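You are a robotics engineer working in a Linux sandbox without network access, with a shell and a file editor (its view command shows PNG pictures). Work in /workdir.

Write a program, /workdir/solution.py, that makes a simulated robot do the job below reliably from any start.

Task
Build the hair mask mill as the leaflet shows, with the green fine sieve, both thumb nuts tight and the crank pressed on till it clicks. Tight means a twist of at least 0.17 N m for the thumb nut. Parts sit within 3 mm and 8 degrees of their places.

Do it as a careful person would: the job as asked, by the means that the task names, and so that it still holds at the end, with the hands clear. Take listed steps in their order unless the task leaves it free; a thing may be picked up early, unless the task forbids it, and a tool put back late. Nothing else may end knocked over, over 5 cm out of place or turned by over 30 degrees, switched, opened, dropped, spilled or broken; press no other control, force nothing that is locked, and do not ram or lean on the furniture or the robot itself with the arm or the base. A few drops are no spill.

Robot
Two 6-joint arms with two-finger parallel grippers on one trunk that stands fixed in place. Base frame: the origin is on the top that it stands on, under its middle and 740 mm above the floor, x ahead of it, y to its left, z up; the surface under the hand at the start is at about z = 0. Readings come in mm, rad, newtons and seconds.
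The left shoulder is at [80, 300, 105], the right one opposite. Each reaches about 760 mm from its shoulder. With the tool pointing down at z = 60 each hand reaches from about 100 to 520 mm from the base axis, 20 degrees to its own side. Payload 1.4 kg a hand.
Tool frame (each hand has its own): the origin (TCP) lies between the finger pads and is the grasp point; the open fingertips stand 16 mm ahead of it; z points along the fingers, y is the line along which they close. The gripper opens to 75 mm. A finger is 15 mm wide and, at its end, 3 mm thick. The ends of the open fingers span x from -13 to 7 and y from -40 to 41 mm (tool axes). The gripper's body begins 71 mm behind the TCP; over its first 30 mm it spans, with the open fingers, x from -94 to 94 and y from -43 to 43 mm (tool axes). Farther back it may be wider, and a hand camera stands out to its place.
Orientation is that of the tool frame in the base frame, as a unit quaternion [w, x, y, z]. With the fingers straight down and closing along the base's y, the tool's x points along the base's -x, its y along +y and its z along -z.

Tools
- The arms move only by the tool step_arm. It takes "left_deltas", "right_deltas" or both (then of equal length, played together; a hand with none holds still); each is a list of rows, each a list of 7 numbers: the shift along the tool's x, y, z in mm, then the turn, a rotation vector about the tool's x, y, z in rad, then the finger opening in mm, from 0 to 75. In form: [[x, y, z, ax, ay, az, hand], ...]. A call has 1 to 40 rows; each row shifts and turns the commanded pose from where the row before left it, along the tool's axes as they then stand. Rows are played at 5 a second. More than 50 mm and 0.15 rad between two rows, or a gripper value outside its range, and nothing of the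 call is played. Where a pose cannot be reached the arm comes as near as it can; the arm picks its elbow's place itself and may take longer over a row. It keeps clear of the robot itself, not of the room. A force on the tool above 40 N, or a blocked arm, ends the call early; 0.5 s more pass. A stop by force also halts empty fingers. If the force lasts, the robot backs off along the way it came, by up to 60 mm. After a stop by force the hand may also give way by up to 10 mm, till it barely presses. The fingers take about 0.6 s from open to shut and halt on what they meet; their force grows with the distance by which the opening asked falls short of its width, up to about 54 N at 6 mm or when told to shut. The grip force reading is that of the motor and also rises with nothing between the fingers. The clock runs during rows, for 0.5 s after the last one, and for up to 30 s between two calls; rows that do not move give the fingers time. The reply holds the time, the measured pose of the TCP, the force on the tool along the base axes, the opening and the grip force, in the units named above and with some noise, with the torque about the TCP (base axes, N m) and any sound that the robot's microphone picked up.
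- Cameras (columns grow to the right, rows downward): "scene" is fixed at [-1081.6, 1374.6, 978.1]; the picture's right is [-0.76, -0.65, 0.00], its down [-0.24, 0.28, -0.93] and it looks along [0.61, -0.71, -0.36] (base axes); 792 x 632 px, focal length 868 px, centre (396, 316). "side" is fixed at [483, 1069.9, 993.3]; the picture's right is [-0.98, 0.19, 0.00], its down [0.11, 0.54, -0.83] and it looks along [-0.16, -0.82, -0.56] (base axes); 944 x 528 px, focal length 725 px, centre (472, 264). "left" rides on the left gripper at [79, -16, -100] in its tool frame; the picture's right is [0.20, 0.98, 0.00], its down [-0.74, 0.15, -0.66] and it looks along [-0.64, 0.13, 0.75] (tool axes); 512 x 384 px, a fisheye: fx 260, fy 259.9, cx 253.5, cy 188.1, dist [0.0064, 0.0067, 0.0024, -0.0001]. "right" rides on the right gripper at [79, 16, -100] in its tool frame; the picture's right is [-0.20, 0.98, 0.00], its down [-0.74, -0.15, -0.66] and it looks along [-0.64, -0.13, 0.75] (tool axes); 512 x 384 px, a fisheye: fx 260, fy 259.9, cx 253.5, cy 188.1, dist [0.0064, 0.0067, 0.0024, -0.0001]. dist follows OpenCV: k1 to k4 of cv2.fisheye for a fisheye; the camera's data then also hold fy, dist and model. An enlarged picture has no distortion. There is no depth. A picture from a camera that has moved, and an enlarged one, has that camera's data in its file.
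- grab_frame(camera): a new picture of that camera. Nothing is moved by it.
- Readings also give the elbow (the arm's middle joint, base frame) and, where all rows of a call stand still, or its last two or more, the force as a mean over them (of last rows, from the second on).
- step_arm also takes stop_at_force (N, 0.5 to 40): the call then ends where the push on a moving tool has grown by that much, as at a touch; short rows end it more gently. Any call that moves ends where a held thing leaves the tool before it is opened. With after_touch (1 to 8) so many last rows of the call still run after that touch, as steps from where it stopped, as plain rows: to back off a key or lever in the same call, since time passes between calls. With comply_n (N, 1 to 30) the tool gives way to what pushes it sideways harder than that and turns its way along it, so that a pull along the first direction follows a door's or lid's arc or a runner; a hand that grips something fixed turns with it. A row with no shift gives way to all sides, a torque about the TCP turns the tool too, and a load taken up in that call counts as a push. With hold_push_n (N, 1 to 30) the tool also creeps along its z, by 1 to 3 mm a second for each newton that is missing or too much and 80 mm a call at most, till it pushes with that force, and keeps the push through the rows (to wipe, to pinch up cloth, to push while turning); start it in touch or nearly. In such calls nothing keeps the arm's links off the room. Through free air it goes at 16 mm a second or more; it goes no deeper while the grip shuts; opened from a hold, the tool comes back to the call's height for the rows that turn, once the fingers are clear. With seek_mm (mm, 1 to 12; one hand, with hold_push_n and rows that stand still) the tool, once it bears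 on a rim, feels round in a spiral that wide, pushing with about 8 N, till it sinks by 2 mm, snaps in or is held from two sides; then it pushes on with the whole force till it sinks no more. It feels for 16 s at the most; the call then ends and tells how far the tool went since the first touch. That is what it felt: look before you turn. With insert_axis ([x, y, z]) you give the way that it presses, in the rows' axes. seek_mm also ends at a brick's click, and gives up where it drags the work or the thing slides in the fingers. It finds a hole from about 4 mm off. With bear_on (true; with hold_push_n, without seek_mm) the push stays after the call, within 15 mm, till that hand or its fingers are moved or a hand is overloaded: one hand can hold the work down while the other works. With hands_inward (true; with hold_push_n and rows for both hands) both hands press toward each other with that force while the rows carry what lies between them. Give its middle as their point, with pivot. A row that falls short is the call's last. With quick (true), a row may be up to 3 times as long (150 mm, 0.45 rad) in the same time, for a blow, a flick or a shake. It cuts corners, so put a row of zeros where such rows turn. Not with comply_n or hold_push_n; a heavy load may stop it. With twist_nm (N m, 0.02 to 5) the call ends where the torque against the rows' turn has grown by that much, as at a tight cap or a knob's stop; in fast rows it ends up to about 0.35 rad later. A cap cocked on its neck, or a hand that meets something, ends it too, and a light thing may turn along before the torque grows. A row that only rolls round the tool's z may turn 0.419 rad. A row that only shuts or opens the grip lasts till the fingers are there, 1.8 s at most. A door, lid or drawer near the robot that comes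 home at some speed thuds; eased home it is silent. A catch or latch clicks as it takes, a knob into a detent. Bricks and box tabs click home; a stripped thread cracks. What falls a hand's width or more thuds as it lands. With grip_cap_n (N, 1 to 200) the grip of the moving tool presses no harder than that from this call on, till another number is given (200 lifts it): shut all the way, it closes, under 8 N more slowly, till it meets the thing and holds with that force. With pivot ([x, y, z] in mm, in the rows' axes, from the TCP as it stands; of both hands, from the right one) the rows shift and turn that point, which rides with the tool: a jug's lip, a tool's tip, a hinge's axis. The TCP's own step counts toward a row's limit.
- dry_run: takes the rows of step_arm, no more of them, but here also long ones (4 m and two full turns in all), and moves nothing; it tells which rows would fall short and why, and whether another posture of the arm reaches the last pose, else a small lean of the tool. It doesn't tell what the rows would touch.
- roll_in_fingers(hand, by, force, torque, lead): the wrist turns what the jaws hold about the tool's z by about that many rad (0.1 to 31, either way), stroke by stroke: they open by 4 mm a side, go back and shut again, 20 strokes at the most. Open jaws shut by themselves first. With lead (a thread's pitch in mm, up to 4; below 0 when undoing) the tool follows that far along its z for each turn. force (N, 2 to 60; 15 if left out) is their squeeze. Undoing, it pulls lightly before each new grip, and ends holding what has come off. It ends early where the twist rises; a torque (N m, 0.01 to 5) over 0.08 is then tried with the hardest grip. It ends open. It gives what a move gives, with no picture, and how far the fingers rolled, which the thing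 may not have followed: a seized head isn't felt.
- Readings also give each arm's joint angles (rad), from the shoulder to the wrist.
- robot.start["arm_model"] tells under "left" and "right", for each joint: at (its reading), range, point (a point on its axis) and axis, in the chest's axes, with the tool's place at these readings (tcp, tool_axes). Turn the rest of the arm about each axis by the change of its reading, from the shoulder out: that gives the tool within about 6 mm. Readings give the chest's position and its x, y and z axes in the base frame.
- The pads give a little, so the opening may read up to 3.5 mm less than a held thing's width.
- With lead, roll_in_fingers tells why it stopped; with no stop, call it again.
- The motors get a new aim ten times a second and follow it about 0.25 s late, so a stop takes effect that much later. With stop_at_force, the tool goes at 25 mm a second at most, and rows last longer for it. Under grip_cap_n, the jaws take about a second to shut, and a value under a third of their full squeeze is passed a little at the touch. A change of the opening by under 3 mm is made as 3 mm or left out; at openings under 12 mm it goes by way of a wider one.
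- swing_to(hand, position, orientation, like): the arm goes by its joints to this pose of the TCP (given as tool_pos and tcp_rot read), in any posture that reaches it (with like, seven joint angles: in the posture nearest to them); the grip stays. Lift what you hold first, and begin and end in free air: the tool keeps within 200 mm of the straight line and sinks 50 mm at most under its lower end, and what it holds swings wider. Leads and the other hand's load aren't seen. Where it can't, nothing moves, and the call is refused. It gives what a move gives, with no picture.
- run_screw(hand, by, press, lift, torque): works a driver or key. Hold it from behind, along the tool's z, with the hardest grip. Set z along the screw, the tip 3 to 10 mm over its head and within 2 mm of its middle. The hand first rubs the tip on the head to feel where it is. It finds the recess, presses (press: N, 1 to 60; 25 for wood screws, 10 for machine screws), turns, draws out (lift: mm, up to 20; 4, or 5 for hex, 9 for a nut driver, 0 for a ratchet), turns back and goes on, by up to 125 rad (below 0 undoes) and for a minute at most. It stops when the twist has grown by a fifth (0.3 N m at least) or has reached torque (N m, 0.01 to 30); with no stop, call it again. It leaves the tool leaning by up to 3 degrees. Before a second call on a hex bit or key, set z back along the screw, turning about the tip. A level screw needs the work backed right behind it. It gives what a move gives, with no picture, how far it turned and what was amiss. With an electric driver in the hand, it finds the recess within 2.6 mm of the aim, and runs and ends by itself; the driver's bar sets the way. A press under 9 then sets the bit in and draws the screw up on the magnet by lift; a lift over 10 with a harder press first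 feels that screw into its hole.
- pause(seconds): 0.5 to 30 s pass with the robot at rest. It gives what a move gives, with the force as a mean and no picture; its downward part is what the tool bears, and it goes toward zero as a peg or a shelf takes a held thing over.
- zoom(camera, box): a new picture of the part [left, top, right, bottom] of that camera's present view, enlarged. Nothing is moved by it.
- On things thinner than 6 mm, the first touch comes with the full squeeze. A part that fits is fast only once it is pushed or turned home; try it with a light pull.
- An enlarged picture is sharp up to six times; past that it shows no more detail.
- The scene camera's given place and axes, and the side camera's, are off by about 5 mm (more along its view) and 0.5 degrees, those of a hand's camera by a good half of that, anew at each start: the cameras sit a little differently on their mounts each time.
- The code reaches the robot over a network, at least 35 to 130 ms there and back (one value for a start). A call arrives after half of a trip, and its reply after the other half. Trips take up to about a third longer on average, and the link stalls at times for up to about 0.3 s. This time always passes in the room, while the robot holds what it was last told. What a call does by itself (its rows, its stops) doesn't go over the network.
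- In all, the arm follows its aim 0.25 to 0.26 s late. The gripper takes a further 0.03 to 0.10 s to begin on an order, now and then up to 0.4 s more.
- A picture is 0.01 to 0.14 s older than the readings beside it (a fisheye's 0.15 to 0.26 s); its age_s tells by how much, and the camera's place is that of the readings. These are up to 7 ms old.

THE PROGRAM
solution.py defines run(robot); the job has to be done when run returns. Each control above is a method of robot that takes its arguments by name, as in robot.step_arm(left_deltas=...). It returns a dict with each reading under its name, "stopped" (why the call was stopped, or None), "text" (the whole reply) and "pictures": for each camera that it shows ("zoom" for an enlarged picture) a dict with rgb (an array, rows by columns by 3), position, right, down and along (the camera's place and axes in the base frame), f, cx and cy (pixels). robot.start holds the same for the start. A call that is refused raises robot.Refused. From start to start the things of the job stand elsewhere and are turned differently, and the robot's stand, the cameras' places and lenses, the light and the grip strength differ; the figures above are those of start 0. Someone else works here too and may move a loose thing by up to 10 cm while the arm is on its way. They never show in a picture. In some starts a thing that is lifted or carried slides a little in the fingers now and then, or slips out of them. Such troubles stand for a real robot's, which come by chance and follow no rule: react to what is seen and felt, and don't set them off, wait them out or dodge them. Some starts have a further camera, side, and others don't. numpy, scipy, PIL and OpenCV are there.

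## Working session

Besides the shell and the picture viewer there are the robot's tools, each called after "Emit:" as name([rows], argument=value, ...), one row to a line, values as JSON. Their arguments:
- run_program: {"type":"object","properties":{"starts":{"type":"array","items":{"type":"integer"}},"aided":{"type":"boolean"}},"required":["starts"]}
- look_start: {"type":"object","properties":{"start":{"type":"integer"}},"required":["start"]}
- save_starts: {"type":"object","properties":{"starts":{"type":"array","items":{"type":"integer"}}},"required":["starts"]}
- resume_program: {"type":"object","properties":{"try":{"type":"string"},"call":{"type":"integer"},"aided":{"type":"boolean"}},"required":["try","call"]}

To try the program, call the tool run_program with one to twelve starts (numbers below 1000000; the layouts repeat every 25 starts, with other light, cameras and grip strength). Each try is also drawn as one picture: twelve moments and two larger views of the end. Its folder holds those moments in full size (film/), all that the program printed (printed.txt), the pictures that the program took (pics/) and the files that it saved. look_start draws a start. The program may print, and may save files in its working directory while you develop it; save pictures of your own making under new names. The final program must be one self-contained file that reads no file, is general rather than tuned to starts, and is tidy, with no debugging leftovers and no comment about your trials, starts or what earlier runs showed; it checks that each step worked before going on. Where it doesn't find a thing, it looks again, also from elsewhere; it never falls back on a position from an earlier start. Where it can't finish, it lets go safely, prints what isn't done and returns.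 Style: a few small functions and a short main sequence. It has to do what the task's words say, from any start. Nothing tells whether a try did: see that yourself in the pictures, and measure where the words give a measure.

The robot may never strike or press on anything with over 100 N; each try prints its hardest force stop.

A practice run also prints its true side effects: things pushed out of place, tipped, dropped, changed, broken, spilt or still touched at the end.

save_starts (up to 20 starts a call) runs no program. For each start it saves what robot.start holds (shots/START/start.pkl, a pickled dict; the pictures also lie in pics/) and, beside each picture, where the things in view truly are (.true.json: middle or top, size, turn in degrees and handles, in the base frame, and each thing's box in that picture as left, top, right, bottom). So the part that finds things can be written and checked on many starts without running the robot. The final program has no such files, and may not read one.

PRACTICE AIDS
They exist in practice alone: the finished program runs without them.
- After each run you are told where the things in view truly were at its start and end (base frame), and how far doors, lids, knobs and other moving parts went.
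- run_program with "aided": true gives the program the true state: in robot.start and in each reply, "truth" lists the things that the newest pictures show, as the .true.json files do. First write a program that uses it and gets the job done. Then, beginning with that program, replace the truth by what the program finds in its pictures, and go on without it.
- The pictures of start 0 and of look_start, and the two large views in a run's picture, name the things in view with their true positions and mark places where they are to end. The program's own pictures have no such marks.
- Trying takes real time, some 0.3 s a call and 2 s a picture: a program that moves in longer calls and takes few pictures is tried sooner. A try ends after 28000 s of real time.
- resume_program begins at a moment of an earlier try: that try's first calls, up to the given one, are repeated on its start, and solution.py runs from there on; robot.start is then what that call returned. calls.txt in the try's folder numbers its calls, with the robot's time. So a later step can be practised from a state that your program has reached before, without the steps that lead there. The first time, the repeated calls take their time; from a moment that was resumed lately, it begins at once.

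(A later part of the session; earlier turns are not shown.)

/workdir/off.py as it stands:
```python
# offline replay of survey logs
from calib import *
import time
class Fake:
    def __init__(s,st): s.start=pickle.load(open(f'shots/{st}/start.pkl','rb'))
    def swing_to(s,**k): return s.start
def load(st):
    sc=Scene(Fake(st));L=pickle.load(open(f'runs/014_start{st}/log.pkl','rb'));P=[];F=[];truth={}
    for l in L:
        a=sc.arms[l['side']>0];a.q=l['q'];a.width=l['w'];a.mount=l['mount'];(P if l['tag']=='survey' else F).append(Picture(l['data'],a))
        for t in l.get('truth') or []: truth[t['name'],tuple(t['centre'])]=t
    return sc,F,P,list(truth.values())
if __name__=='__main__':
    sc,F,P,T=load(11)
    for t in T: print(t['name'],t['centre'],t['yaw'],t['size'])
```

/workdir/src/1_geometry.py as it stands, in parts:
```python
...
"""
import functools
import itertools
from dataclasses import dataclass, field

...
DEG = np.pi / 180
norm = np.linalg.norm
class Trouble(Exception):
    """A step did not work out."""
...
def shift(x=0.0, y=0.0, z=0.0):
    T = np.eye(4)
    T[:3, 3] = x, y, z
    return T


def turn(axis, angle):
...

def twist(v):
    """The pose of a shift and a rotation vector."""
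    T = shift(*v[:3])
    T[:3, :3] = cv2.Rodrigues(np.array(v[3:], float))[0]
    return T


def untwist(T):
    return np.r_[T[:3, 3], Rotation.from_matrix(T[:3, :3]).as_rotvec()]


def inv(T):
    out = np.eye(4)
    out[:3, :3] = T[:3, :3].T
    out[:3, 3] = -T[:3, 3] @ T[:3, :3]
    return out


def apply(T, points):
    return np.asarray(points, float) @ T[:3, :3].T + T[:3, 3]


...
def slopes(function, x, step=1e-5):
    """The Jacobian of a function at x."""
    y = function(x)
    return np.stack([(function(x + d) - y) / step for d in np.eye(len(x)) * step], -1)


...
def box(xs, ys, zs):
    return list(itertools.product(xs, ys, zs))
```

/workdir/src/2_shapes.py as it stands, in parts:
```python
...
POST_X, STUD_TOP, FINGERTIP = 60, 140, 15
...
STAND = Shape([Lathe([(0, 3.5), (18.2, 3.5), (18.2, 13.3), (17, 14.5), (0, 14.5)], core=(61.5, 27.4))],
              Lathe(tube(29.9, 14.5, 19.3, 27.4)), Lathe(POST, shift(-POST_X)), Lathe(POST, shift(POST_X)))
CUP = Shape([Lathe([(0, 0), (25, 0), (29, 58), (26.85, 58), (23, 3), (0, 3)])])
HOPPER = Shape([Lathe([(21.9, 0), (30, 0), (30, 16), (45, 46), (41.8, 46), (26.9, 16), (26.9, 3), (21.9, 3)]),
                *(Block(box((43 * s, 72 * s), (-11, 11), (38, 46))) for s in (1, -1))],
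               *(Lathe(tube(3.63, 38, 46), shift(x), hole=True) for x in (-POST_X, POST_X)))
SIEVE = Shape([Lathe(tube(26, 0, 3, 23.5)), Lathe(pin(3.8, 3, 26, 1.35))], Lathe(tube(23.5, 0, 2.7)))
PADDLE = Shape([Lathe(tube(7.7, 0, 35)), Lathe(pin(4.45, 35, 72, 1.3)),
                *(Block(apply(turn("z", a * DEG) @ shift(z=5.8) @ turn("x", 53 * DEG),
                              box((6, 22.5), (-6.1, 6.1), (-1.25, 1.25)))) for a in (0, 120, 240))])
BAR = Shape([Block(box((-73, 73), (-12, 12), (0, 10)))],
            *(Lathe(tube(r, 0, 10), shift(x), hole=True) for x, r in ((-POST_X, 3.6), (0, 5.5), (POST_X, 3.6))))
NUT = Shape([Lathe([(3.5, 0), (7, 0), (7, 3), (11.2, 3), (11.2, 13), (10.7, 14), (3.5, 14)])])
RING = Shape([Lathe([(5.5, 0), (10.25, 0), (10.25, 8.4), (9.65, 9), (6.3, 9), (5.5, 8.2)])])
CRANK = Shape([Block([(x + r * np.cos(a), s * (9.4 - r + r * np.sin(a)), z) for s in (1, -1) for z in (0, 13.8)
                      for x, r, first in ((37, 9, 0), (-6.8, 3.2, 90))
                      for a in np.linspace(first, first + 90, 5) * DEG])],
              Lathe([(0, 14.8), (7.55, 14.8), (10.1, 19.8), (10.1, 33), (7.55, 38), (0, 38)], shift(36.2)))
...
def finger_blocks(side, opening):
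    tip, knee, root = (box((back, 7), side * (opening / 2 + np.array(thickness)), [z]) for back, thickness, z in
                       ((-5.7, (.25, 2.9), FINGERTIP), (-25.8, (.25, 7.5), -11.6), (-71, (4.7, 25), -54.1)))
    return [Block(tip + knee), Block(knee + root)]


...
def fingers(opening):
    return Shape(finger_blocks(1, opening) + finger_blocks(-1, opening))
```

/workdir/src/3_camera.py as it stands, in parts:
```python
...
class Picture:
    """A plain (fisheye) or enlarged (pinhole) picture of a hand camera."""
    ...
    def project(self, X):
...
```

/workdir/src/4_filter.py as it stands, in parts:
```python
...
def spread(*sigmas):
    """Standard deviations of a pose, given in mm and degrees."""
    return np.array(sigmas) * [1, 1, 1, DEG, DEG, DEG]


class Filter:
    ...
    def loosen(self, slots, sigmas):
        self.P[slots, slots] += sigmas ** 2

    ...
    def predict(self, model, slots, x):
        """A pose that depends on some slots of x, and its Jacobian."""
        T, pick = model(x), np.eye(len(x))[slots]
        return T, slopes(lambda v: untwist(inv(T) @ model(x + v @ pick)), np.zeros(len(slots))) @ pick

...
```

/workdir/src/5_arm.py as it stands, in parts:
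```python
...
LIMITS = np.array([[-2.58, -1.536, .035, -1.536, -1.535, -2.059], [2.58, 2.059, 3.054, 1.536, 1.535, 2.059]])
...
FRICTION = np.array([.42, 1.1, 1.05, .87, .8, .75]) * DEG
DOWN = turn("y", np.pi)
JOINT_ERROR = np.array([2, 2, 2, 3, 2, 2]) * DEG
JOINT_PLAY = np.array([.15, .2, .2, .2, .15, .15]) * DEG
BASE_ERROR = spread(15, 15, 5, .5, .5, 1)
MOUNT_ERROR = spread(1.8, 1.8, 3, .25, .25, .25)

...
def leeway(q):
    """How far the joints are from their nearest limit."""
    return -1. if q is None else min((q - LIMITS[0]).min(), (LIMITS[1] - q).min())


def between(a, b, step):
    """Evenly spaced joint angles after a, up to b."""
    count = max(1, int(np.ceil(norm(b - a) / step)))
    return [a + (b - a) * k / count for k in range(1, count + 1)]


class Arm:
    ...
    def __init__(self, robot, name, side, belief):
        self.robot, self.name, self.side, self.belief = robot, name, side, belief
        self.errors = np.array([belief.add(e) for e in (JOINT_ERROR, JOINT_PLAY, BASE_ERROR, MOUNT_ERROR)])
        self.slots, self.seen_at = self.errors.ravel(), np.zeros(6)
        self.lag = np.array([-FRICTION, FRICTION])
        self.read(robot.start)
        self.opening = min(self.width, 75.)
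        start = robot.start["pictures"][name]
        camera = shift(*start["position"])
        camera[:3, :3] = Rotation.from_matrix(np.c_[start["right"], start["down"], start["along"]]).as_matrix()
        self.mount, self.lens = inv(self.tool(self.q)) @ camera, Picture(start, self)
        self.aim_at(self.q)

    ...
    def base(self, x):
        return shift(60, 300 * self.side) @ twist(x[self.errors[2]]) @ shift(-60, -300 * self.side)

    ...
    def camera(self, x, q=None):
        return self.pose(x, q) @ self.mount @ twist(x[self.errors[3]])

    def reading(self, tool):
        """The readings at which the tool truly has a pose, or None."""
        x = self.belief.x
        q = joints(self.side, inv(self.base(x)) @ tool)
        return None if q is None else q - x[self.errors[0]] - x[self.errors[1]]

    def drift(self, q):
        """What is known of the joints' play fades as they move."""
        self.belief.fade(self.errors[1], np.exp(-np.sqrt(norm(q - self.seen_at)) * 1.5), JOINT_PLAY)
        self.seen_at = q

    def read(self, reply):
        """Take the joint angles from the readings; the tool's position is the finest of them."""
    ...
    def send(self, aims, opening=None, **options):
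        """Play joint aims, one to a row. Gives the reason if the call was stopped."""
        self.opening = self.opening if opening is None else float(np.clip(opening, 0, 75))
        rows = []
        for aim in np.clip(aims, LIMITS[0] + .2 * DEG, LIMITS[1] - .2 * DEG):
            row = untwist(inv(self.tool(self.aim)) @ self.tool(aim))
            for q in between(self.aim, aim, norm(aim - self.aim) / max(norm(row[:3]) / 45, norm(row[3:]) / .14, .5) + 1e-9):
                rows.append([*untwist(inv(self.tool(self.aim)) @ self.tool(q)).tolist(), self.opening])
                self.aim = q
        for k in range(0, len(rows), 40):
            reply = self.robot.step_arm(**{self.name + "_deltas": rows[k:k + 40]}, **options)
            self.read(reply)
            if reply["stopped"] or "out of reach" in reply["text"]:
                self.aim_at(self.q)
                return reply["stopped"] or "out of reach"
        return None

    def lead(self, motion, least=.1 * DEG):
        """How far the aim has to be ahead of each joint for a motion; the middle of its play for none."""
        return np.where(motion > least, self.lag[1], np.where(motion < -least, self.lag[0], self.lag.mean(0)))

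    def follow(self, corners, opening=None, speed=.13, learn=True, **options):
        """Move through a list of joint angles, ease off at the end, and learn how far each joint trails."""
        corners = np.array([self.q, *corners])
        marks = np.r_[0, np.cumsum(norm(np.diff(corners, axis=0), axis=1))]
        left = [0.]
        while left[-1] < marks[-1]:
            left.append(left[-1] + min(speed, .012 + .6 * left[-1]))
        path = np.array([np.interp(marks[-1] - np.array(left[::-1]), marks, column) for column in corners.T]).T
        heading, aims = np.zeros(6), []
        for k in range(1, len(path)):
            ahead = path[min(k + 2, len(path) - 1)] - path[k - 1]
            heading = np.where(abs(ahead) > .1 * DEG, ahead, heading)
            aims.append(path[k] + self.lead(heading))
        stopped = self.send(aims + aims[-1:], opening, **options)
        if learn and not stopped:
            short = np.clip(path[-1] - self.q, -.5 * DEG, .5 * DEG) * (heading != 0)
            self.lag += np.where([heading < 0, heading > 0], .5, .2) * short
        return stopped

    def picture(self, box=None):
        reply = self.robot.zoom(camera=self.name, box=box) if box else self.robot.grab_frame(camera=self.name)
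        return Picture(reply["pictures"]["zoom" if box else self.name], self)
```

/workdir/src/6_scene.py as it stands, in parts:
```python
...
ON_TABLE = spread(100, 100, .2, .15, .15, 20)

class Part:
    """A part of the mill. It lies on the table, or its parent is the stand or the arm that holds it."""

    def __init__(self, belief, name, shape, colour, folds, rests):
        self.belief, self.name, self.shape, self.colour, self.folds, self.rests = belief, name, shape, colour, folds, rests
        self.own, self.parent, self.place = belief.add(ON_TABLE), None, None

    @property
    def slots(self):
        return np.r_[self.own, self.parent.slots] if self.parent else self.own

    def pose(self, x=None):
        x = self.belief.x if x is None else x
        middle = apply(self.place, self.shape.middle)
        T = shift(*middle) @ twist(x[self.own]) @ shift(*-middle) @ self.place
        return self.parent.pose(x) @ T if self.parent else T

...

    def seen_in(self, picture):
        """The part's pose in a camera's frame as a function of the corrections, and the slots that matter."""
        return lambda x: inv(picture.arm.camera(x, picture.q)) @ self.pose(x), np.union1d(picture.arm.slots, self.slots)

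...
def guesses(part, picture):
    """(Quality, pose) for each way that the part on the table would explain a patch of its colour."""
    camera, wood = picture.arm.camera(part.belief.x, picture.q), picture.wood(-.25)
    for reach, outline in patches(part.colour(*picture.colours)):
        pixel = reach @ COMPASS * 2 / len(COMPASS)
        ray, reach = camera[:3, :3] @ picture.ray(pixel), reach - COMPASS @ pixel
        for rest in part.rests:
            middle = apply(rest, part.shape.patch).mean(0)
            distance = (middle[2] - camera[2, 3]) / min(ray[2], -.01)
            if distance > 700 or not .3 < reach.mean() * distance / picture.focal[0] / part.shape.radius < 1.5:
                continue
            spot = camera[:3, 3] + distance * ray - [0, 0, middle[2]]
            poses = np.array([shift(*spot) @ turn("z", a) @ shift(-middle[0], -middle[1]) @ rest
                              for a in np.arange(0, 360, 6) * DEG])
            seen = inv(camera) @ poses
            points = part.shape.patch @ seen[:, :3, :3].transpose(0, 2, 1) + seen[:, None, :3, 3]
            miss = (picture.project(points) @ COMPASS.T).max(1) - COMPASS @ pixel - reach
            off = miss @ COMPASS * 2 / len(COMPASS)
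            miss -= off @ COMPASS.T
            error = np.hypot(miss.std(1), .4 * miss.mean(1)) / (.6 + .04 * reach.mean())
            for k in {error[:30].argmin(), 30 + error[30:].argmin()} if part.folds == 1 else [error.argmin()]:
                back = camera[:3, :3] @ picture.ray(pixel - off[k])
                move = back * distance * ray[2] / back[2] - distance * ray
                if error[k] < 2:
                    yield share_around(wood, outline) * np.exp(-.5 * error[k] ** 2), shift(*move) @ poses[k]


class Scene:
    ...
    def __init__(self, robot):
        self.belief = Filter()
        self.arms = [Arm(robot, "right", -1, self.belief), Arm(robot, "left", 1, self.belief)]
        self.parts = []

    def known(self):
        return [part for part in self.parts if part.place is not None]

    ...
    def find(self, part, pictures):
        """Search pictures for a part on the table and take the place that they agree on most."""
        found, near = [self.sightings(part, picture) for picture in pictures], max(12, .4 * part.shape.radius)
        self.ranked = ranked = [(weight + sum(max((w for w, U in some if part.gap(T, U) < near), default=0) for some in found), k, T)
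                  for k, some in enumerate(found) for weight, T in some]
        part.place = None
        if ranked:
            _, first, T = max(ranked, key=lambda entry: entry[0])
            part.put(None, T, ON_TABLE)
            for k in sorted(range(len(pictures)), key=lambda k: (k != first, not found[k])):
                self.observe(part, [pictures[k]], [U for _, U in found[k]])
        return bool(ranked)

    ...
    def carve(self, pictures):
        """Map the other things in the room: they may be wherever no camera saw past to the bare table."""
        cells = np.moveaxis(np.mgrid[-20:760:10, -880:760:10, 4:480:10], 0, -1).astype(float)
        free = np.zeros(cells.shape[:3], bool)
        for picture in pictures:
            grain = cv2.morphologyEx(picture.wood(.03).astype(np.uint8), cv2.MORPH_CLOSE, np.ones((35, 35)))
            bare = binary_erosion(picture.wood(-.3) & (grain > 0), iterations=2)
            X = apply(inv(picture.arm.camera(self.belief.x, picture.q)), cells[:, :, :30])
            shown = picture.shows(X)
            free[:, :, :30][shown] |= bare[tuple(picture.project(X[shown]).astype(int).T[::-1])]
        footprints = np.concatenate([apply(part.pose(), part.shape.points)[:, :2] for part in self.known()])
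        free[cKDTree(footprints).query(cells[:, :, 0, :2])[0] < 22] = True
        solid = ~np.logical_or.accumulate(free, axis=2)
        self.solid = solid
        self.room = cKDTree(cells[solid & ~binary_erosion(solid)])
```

View /workdir/pics/a.png

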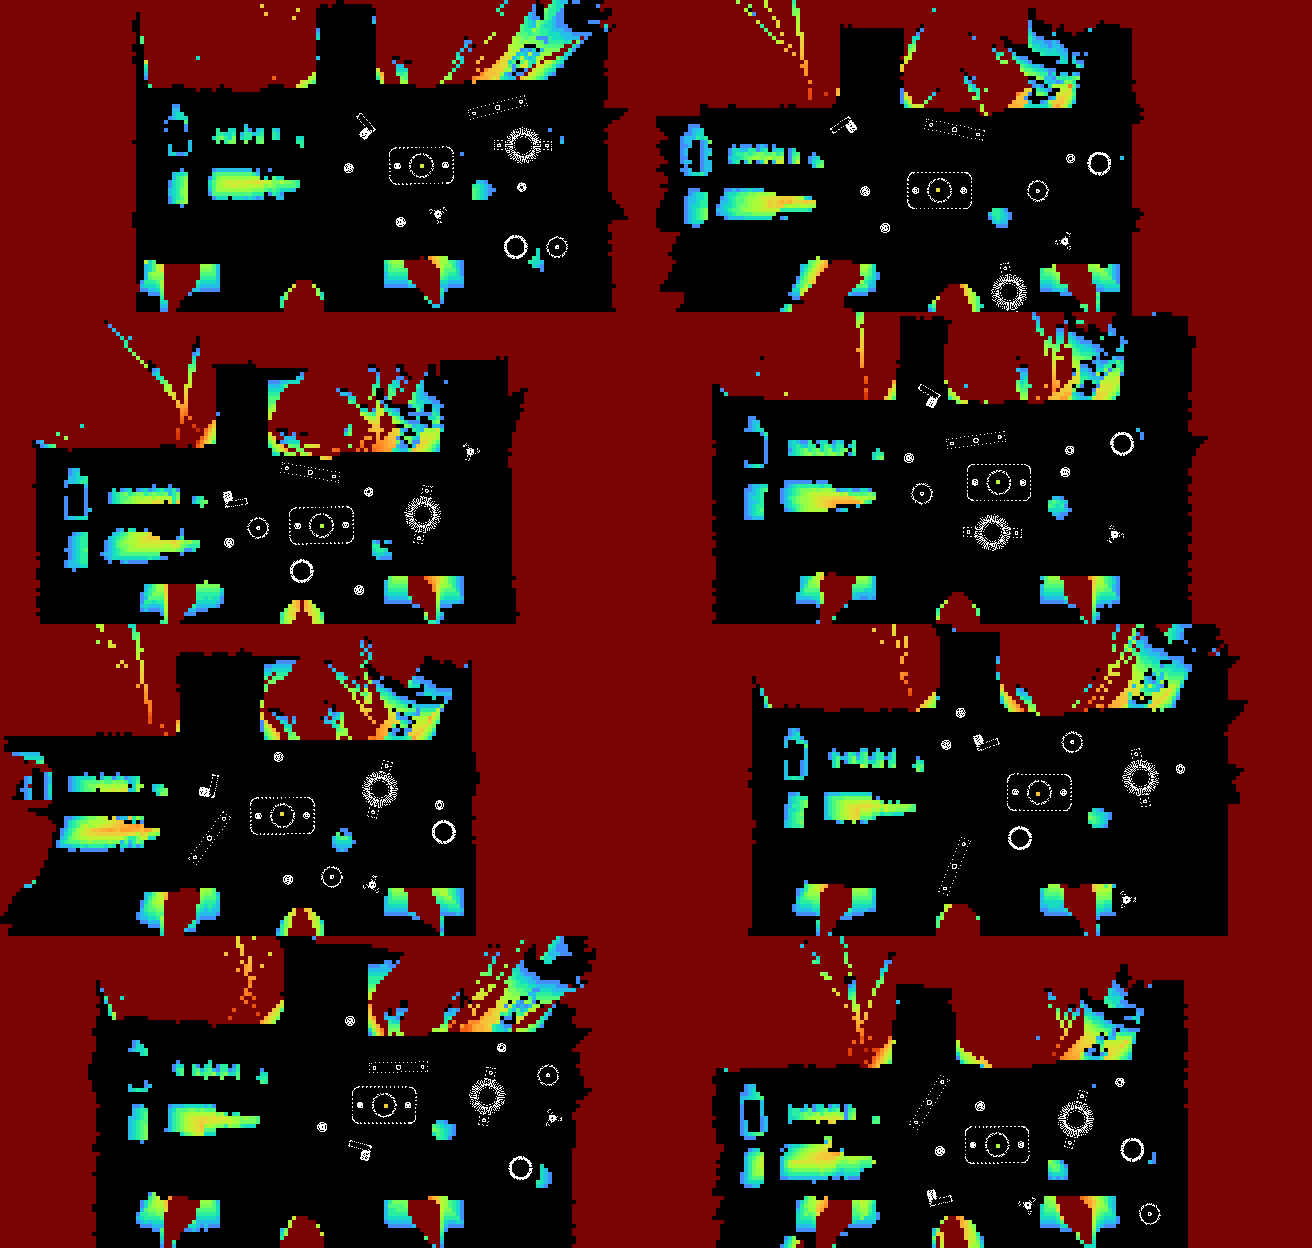

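```bash
cd /workdir && git add -A >/dev/null && git commit -qm "perception" && python3 - <<'EOF'
s=open('src/6_scene.py').read()
s=s.replace("[0] < 22] = True","[0] < 28] = True").replace("        self.solid = solid\n","").replace("self.ranked = ranked =","ranked =")
a=s.index('class Part:');b=s.index('    @property\n    def slots')
s=s[:a]+'''class Part:
    """A part of the mill. It lies on the table, or its parent is the stand or the arm that holds it."""

    def __init__(self, kind, belief):
        self.kind, self.shape, self.belief = kind, kind.shape, belief
        self.own, self.parent, self.place = belief.add(ON_TABLE), None, None

'''+s[b:]
s=s.replace("self.folds","self.kind.folds").replace("part.folds","part.kind.folds").replace("part.colour(","part.kind.tint(").replace("part.rests","part.kind.rests")
s=s.replace('''    def seen_in(self''','''    def hand_over(self, parent, sigmas):
        """Change the parent. What is known of the pose stays, but for a jolt."""
        belief, before = self.belief, copy.copy(self)
        self.parent, self.place = parent, inv(parent.pose(belief.x)) @ before.pose() if parent else before.pose()
        reset = belief.x.copy()
        reset[self.own] = 0
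        slots = np.union1d(before.slots, self.slots)
        old, new = belief.predict(before.pose, slots, belief.x)[1], belief.predict(self.pose, slots, reset)[1]
        own, new[:, self.own] = new[:, self.own], 0
        F = np.eye(len(reset))
        F[self.own] = np.linalg.solve(own, old - new)
        belief.x, belief.P = reset, F @ belief.P @ F.T
        belief.loosen(self.own, sigmas)

    def seen_in(self''')
s=s.replace('''        self.parts = []
''','''        self.parts = [Part(kind, self.belief) for kind in KIT]
        self.stand, self.room = self.parts[0], None
''')
open('src/6_scene.py','w').write(s)
s=open('src/1_geometry.py').read()
s=s.replace("import functools\n","import copy\nimport functools\n").replace("dataclass, field","dataclass")
s=s.replace('''def twist(v):''','''def about(point, T):
    """The motion T, taken round a point in place of the origin."""
    return shift(*point) @ T @ shift(*np.negative(point))


def twist(v):''')
open('src/1_geometry.py','w').write(s)
s=open('src/6_scene.py').read()
s=s.replace('''        middle = apply(self.place, self.shape.middle)
        T = shift(*middle) @ twist(x[self.own]) @ shift(*-middle) @ self.place
''','''        T = about(apply(self.place, self.shape.middle), twist(x[self.own])) @ self.place
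''')
open('src/6_scene.py','w').write(s)
s=open('src/5_arm.py').read()
s=s.replace("return shift(60, 300 * self.side) @ twist(x[self.errors[2]]) @ shift(-60, -300 * self.side)","return about([60, 300 * self.side, 0], twist(x[self.errors[2]]))")
s=s.replace("BASE_ERROR = spread(15, 15, 5, .5, .5, 1)","BASE_ERROR = spread(8, 4, 4, .4, .6, .5)").replace("[2, 2, 2, 3, 2, 2]","[1, 1, 1, 3, 2, 2.5]").replace("spread(1.8, 1.8, 3, .25","spread(1.8, 1.8, 4, .25")
s=s.replace('DOWN = turn("y", np.pi)\n','')
s=s.replace('''    def drift(self''','''    def reach(self, tool):
        """Like reading, but the tool leans outward where the wrist would not bend far enough."""
        for _ in range(12):
            q = self.reading(tool)
            if q is None or q[3] < LIMITS[1, 3] - 1.5 * DEG:
                break
            lean = .6 * (q[3] - LIMITS[1, 3] + 2 * DEG)
            tool = about(tool[:3, 3], turn("z", q[0]) @ turn("y", -lean) @ turn("z", -q[0])) @ tool
        return q if leeway(q) > 0 else None

    def drift(self''')
a=s.index('    def picture(self')
s=s[:a]+'''    def glide(self, *tools, **options):
        """Move the tool along straight lines."""
        corners, T = [], self.pose(self.belief.x)
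        for tool in tools:
            step = untwist(inv(T) @ tool)
            corners += [self.reach(T @ twist(step * t)) for t in np.linspace(0, 1, int(norm(step[:3]) / 12) + 2)[1:]]
            T = tool
        if any(q is None for q in corners):
            raise Trouble("a pose is out of reach")
        self.follow(corners, speed=.05, **options)

    def nudge(self, step):
        """Move some joints by a fraction of a degree, with a pulse that just breaks their friction."""
        start, way, moving = self.q, (step > 0).astype(int), step != 0
        kick = self.kick[way, range(6)]
        pulse = start + step + self.lead(step, 0) + np.sign(step) * kick
        self.send([pulse, pulse, start + step + self.lead(0 * step)])
        short = np.clip((start + step - self.q) * np.sign(step), -.25 * DEG, .15 * DEG)
        self.kick[way, range(6)] = np.clip(kick + .6 * short * moving, -.4 * DEG, .7 * DEG)

    def settle(self, goal, nose, weights, tolerance):
        """Nudge as few joints as will do till the nose, a pose in the tool's frame, is at the goal."""
        def miss(q):
            T = self.pose(self.belief.x, q) @ nose
            return weights * np.r_[goal[:3, 3] - T[:3, 3], untwist(goal @ inv(T))[3:]]

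        def rating(step):
            scatter = (step != 0) * .08 * DEG + .25 * abs(step)
            unfit = leeway(self.q + step) < min(.5 * DEG, leeway(self.q)) or abs(step).max() > 4 * DEG
            return unfit, norm(error + J @ step) ** 2 + norm(J * scatter) ** 2

        for _ in range(16):
            error, J = miss(self.q), slopes(miss, self.q)
            if norm(error) < tolerance:
                return True
            steps = [-np.linalg.solve((J * used).T @ (J * used) + 50 * np.eye(6), (J * used).T @ error)
                     for used in itertools.product((0, 1), repeat=6) if any(used)]
            self.nudge(min(steps, key=rating))
        return False

    def grip(self, opening, **options):
        rest = self.q + self.lead(np.zeros(6))
        self.send([rest], None)
        self.send([rest] * 2, opening, **options)

    def picture(self, points=None):
        """A new picture, enlarged round some points if they are given."""
        if points is None:
            return Picture(self.robot.grab_frame(camera=self.name)["pictures"][self.name], self)
        pixels = self.lens.project(apply(inv(self.camera(self.belief.x)), points))
        low, high = np.clip([pixels.min(0), pixels.max(0)], 0, self.lens.size)
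        half = np.clip((high - low).max() / 2 + 12, 40, 150)
        middle = np.clip((low + high) / 2, half, self.lens.size - half)
        reply = self.robot.zoom(camera=self.name, box=np.r_[middle - half, middle + half].round().astype(int).tolist())
        return Picture(reply["pictures"]["zoom"], self)
'''
s=s.replace("        self.lag = np.array([-FRICTION, FRICTION])\n","        self.lag, self.kick = np.array([-FRICTION, FRICTION]), np.full((2, 6), .15 * DEG)\n")
s=s.replace('''"""Play joint aims, one to a row. Gives the reason if the call was stopped."""''','''"""Play joint aims, one to a row."""''')
s=s.replace('''                return reply["stopped"] or "out of reach"
        return None
''','''                raise Trouble(f"the {self.name} arm was stopped: {reply['stopped'] or 'out of reach'}")
''').replace('''        stopped = self.send(aims + aims[-1:], opening, **options)
        if learn and not stopped:''','''        self.send(aims + aims[-1:], opening, **options)
        if learn:''').replace("        return stopped\n","")
open('src/5_arm.py','w').write(s)
EOF
cat >> src/2_shapes.py <<'EOF'


@dataclass(eq=False)
class Grip:
    """The tool's pose in a part's frame, the width it holds, the width it opens to and how awkward it is."""
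    tool: np.ndarray
    width: float
    opening: float
    cost: float


def grips(x, low, width, headings, cost=0., leans=(0, 10, 20, 30, -15)):
    """Grips from above with the fingertips down to a height; the tool leans about the line it closes along."""
    return [Grip(shift(x, 0, low + 4 * np.cos(lean) + 6 * abs(np.sin(lean))) @ turn("z", heading * DEG)
                 @ turn("y", np.pi - lean) @ shift(z=4 - FINGERTIP), width, min(width + 18, 75), cost + 2 * lean ** 2)
            for heading in headings for lean in np.array(leans) * DEG]


UPRIGHT = (np.eye(4),)


@dataclass(eq=False)
class Kind:
    """A sort of part: how it looks, how it is held and where it goes on the stand."""
    name: str
    shape: Shape
    tint: callable          # about 1 for its colour, from a pixel's warmth, rosiness and lightness
    folds: int              # how many turns about its z look the same; 0 if all do
    grips: list = ()
    seats: list = ()        # its places in the stand's frame
    onto: str = "stand"     # the part that guides it in
    mouths: tuple = ()      # the heights above its seat at which it has to be lined up
    rests: tuple = UPRIGHT  # the ways it may lie on the table


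THUMB_NUT = Kind("thumb nut", NUT, lambda warm, rosy, light: warm / .8, 0, grips(0, 3, 22.4, [0]),
                 [shift(-POST_X, 0, 130), shift(POST_X, 0, 130)], "stand", (10,))
KIT = [
    Kind("stand", STAND, lambda warm, rosy, light: -warm / 1.25, 2),
    Kind("cup", CUP, lambda warm, rosy, light: rosy / .9, 0, grips(0, 45, 57.5, [0]), [shift(z=14.5)], "stand", (4.8,)),
    Kind("hopper", HOPPER, lambda warm, rosy, light: (.3 - warm) / .42 * (light > -.9) * (warm > -.9), 2,
         grips(-62, 36, 22, [0]) + grips(-62, 36, 22, [180], 3), [shift(z=74)], "stand", (28,)),
    Kind("fine sieve", SIEVE, lambda warm, rosy, light: -rosy / .4, 0, grips(0, 12, 7.6, [0]),
         [shift(z=77)], "hopper", (13,)),
    Kind("paddle", PADDLE, lambda warm, rosy, light: -light / .9, 3, grips(0, 21, 15.4, range(0, 120, 15)),
         [shift(z=80) @ turn("z", -90 * DEG)], "fine sieve", (23,)),
    Kind("bridge bar", BAR, lambda warm, rosy, light: warm / .9, 2, grips(0, 1.8, 24, [0]),
         [shift(z=120)], "paddle", (32, 20)),
    THUMB_NUT,
    THUMB_NUT,
    Kind("spacer ring", RING, lambda warm, rosy, light: -warm / 1.1 * (rosy < .4), 0, grips(0, 1.8, 20.5, [0]),
         [shift(z=130)], "paddle", (22,)),
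    Kind("crank", CRANK, lambda warm, rosy, light: -rosy / .9, 1, grips(2, 2.5, 18.8, [0, 180]),
         [shift(z=139)], "paddle", (13,), (*UPRIGHT, *(shift(z=9.7) @ turn("x", s * 90 * DEG) for s in (1, -1)))),
]
EOF
cat > src/7_planning.py <<'EOF'
# ---------------------------------------------------------------- planning

def balls(xs, ys, zs, radius):
    return np.array([(*centre, radius) for centre in box(xs, ys, zs)], float)


LINK_BALLS = (balls([0], [0], (170, 220, 264), 42), balls((50, 100, 150, 200, 245), [0], [60], 36),
              np.r_[balls((0, 40, 74), [0], [0], 36), balls([74], [0], (45, 80), 32)])
BODY_BALLS = np.r_[balls((-80, -55, -30, -5), (-38, -13, 13, 38), [-85], 14), balls((40, 65), (-10, 10), [-105], 15),
                   balls([92], (-16, 16), [-112], 19), balls([-44], [0], (-115, -145), 32)]
FINGER_PLANES = [block.hull.equations for block in finger_blocks(1, 0)]
PARKED = np.array([0, -.6, 1.95, 1.3, 0, 0])
SHOULDER = np.eye(6)[1]
BLOCKED = 30


class Space:
    """What an arm has to keep clear of while it handles a part."""

    def __init__(self, scene, arm, part=None):
        self.scene, self.arm = scene, arm
        lying = [other for other in scene.known() if other is not part and other.parent is not arm]
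        self.points = np.concatenate([apply(other.pose(), other.shape.points[::2]) for other in lying] + [[[0, 0, -99]]])
        self.tree = cKDTree(self.points)
        self.partner = self.balls(scene.arms[arm is scene.arms[0]], PARKED, 40)[1]

    def balls(self, arm, q, opening):
        """The tool's pose, and balls that cover the arm down to the roots of the fingers."""
        frames = arm.frames(self.scene.belief.x, q)
        hand = np.r_[BODY_BALLS, balls((-75, -50, -25, -2), (-opening / 2 - 15, opening / 2 + 15), [-66], 12)]
        return frames[3], np.concatenate([np.c_[apply(T, B[:, :3]), B[:, 3]] for T, B in zip(frames, (*LINK_BALLS, hand))])

    def crowding(self, q, opening, width, margin, load=np.zeros((0, 3))):
        """0 where the arm, its fingers between two openings and a load have room; BLOCKED where they touch."""
        tool, B = self.balls(self.arm, q, opening)
        X = apply(inv(tool), self.points[abs(self.points - tool[:3, 3]).max(1) < 100])
        X[:, 1] = abs(X[:, 1]) - np.clip(abs(X[:, 1]) - 1, width / 2, opening / 2)
        tips = apply(tool, np.r_[box((-6, 7), (-opening / 2 - 2, opening / 2 + 2), [FINGERTIP]), load])
        near = min((X @ E[:, :3].T + E[:, 3]).max(1).min(initial=99) for E in FINGER_PLANES)
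        near = min(near, self.tree.query(tips, distance_upper_bound=50)[0].min())
        body = min((self.tree.query(B[:, :3], distance_upper_bound=90)[0] - B[:, 3]).min(), (B[:, 2] - B[:, 3]).min())
        room = (self.scene.room.query(np.r_[B[:, :3], tips], distance_upper_bound=90)[0] - np.r_[B[:, 3], tips[:, 0] * 0]).min()
        partner = (norm(B[:, None, :3] - self.partner[:, :3], axis=2) - B[:, 3:] - self.partner[:, 3]).min()
        ratios = np.array([near / margin, tips[:, 2].min() / margin if margin > 10 else 1, body / (margin + 12),
                           room / (margin + 15), partner / 60])
        return 3 * (np.maximum(1 - ratios, 0) ** 2).sum() + BLOCKED * (min(near, body, tips[:, 2].min()) < .3)

    def route(self, goal, opening, load):
        """Corners of a roomy way to some joint angles: up by the shoulder, across and down."""
        start, lifts = self.arm.q, (0, .15, .3, .5)
        routes = [[start - a * SHOULDER, goal - b * SHOULDER, goal] for a in lifts for b in lifts]
        routes += [[start - a * SHOULDER, np.r_[start[0], PARKED[1:4], start[4:]], np.r_[goal[0], PARKED[1:4], goal[4:]],
                    goal - a * SHOULDER, goal] for a in lifts[1:3]]

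        def cost(route):
            path = [q for a, b in zip([start, *route], route) if norm(a - b) for q in between(a, b, .07)]
            return sum(.05 + self.crowding(q, opening, opening, 25, load) for q in path)

        return min((route for route in routes if min(map(leeway, route)) > -DEG), key=cost)


@dataclass
class Hold:
    """An arm holding a part at a pose."""
    arm: Arm
    grip: Grip
    pose: np.ndarray
    cost: float


def headroom(part, pose, grip):
    """How far the tool has to rise for the fingertips to clear a part."""
    return apply(pose, part.shape.points)[:, 2].max() - apply(pose @ grip.tool, [0, 0, FINGERTIP])[2] + 15


def holds(spaces, part, pose, exact=0, only=None):
    """For each arm and grip, the best way to hold a part at a pose and to lift it straight by exact."""
    best, turns = {}, part.kind.folds or 24
    for (arm, space), grip in itertools.product(spaces.items(), part.kind.grips):
        if only is not None and (arm, grip) not in only:
            continue
        options = []
        for k in range(turns):
            T = pose @ turn("z", 2 * np.pi * k / turns)
            qs = [arm.reading(shift(z=z) @ T @ grip.tool) for z in {0, exact}]
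            room = min(map(leeway, qs))
            if room > 2.5 * DEG and T[:3, 2] @ pose[:3, 2] > 0:
                options.append((grip.cost + 3 * max(1 - room / (12 * DEG), 0) ** 2 + .1 * norm(qs[0][4:]) ** 2, T))
        for cost, T in sorted(options, key=lambda option: option[0]):
            if (arm, grip) in best and cost > best[arm, grip].cost:
                break
            heights = np.linspace(0, max(headroom(part, T, grip), exact + 15), 4)
            qs = [arm.reach(shift(z=z) @ T @ grip.tool) for z in heights]
            cost += max(BLOCKED if q is None else space.crowding(q, grip.opening, grip.width, 6) for q in qs)
            if cost < (best[arm, grip].cost if (arm, grip) in best else BLOCKED):
                best[arm, grip] = Hold(arm, grip, T, cost)
    return best


def cheapest(picks, puts):
    """The best pair of holds with one arm and grip, and its cost."""
    pairs = [(picks[key].cost + puts[key].cost, picks[key], puts[key]) for key in picks if key in puts]
    return min(pairs, key=lambda pair: pair[0], default=(np.inf, None, None))


def free_spots(scene, space, part):
    """Places on the table with room for a part, those between it and the stand first."""
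    spots = np.array(box(np.arange(140, 520, 35), np.arange(-560, 400, 35), [4]), float)
    room = np.minimum(scene.room.query(spots)[0], cKDTree(space.points * [1, 1, 0]).query(spots)[0]) - part.shape.radius
    way = norm(spots - part.pose()[:3, 3], axis=1) + 1.5 * norm(spots - scene.stand.pose()[:3, 3], axis=1)
    order = np.argsort(way - 6 * np.minimum(room, 60))
    return spots[order[room[order] > 18]] * [1, 1, 0]


def plan(scene, part, seats):
    """How to pick a part and where to put it: on a seat, or else on the table from where it can go on."""
    spaces = {arm: Space(scene, arm, part) for arm in scene.arms}
    picks, puts = holds(spaces, part, part.pose()), {}
    for seat in seats:
        for key, hold in holds(spaces, part, seat, part.kind.mouths[0] + HOVER).items():
            puts[key] = min(hold, puts.get(key, hold), key=lambda hold: hold.cost)
    if not picks or not puts:
        raise Trouble(f"no way to {'pick' if puts else 'fit'} the {part.kind.name}")
    best, ideal = cheapest(picks, puts), min(hold.cost for hold in puts.values())
    direct = best[1]
    for count, spot in enumerate(free_spots(scene, spaces[scene.arms[0]], part)):
        if best[0] < ideal + 7 + count / 4:
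            break
        for yaw in np.arange(0, 360 / part.kind.folds, 30) * DEG if part.kind.folds else [0]:
            rest = shift(*spot) @ turn("z", yaw) @ shift(*-part.shape.middle[:2])
            cost, pick, put = cheapest(picks, holds(spaces, part, rest, only=picks))
            if cost + ideal + 4 < best[0]:
                cost += 4 + min(cheapest(holds(spaces, part, rest, only=puts), puts)[0], ideal + 25)
                best = min(best, (cost, pick, put), key=lambda option: option[0])
    if best[1] is None:
        raise Trouble(f"no way to bring the {part.kind.name} to the stand")
    return best[1], best[2], best[2].pose[2, 3] > 10
EOF
sed -i 's/^    direct = best\[1\]\n//' src/7_planning.py; python3 - <<'EOF'
s=open('/workdir/src/7_planning.py').read()
s=s.replace("    direct = best[1]\n","").replace("BLOCKED = 30\n","BLOCKED = 30\nHOVER = 4\n")
open('/workdir/src/7_planning.py','w').write(s)
EOF
cat > p1.py <<'EOF'
# planner test on all layouts from truth
from off import *
import json,glob,sys
NAMES={'mill stand':'stand','catch cup':'cup','mill hopper':'hopper','fine sieve':'fine sieve','mill paddle':'paddle','bridge bar':'bridge bar','thumb nut':'thumb nut','spacer ring':'spacer ring','crank':'crank'}
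def things(st):
    T={}
    for f in glob.glob(f'shots/{st}/**/*.true.json',recursive=True):
        d=json.load(open(f));d=d if isinstance(d,list) else d.get('things',d)
        for t in d: T[t['name'],tuple(t['centre'])]=t
    return list(T.values())
if __name__=='__main__':
  for st in range(25):
    T=things(st);print(st,[n for n in NAMES if sum(t['name']==n for t in T)<(2 if 'nut' in n else 1)],end=';')
EOF
python3 p1.py; cat lay.py | head -20
```

```text
0 [];1 ['mill stand'];2 ['mill stand'];3 [];4 ['mill stand'];5 ['mill stand', 'thumb nut'];6 ['mill stand'];7 ['mill stand'];8 ['mill stand'];9 ['mill stand'];10 ['mill stand', 'spacer ring'];11 ['mill stand'];12 ['mill stand'];13 ['mill stand'];14 [];15 ['mill stand'];16 ['mill stand'];17 ['mill stand'];18 ['mill stand'];19 ['mill stand'];20 ['mill stand'];21 ['mill stand'];22 ['mill stand'];23 ['mill stand'];24 ['mill stand'];import json,glob,pickle,sys
import numpy as np
def things(s):
    T={}
    for f in glob.glob(f'shots/{s}/pics/*.true.json'):
        for t in json.load(open(f))['things']:
            T[(t['name'],tuple(t['centre']))]=t
    return list(T.values())
if __name__=='__main__':
  for s in range(28):
    d=pickle.load(open(f'shots/{s}/start.pkl','rb'))
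    print('==',s,{c:np.round(p['position']).tolist() for c,p in d['pictures'].items()})
    print('   ','; '.join(f"{t['name']} {t['centre'][0]:.0f},{t['centre'][1]:.0f},{t['centre'][2]:.0f} y{t['yaw']:.0f}"+(f" t{t['tilt']}" if t['tilt'] else '') for t in sorted(things(s),key=lambda t:t['name']) if 'comb' not in t['name']))bash: git: command not found
```

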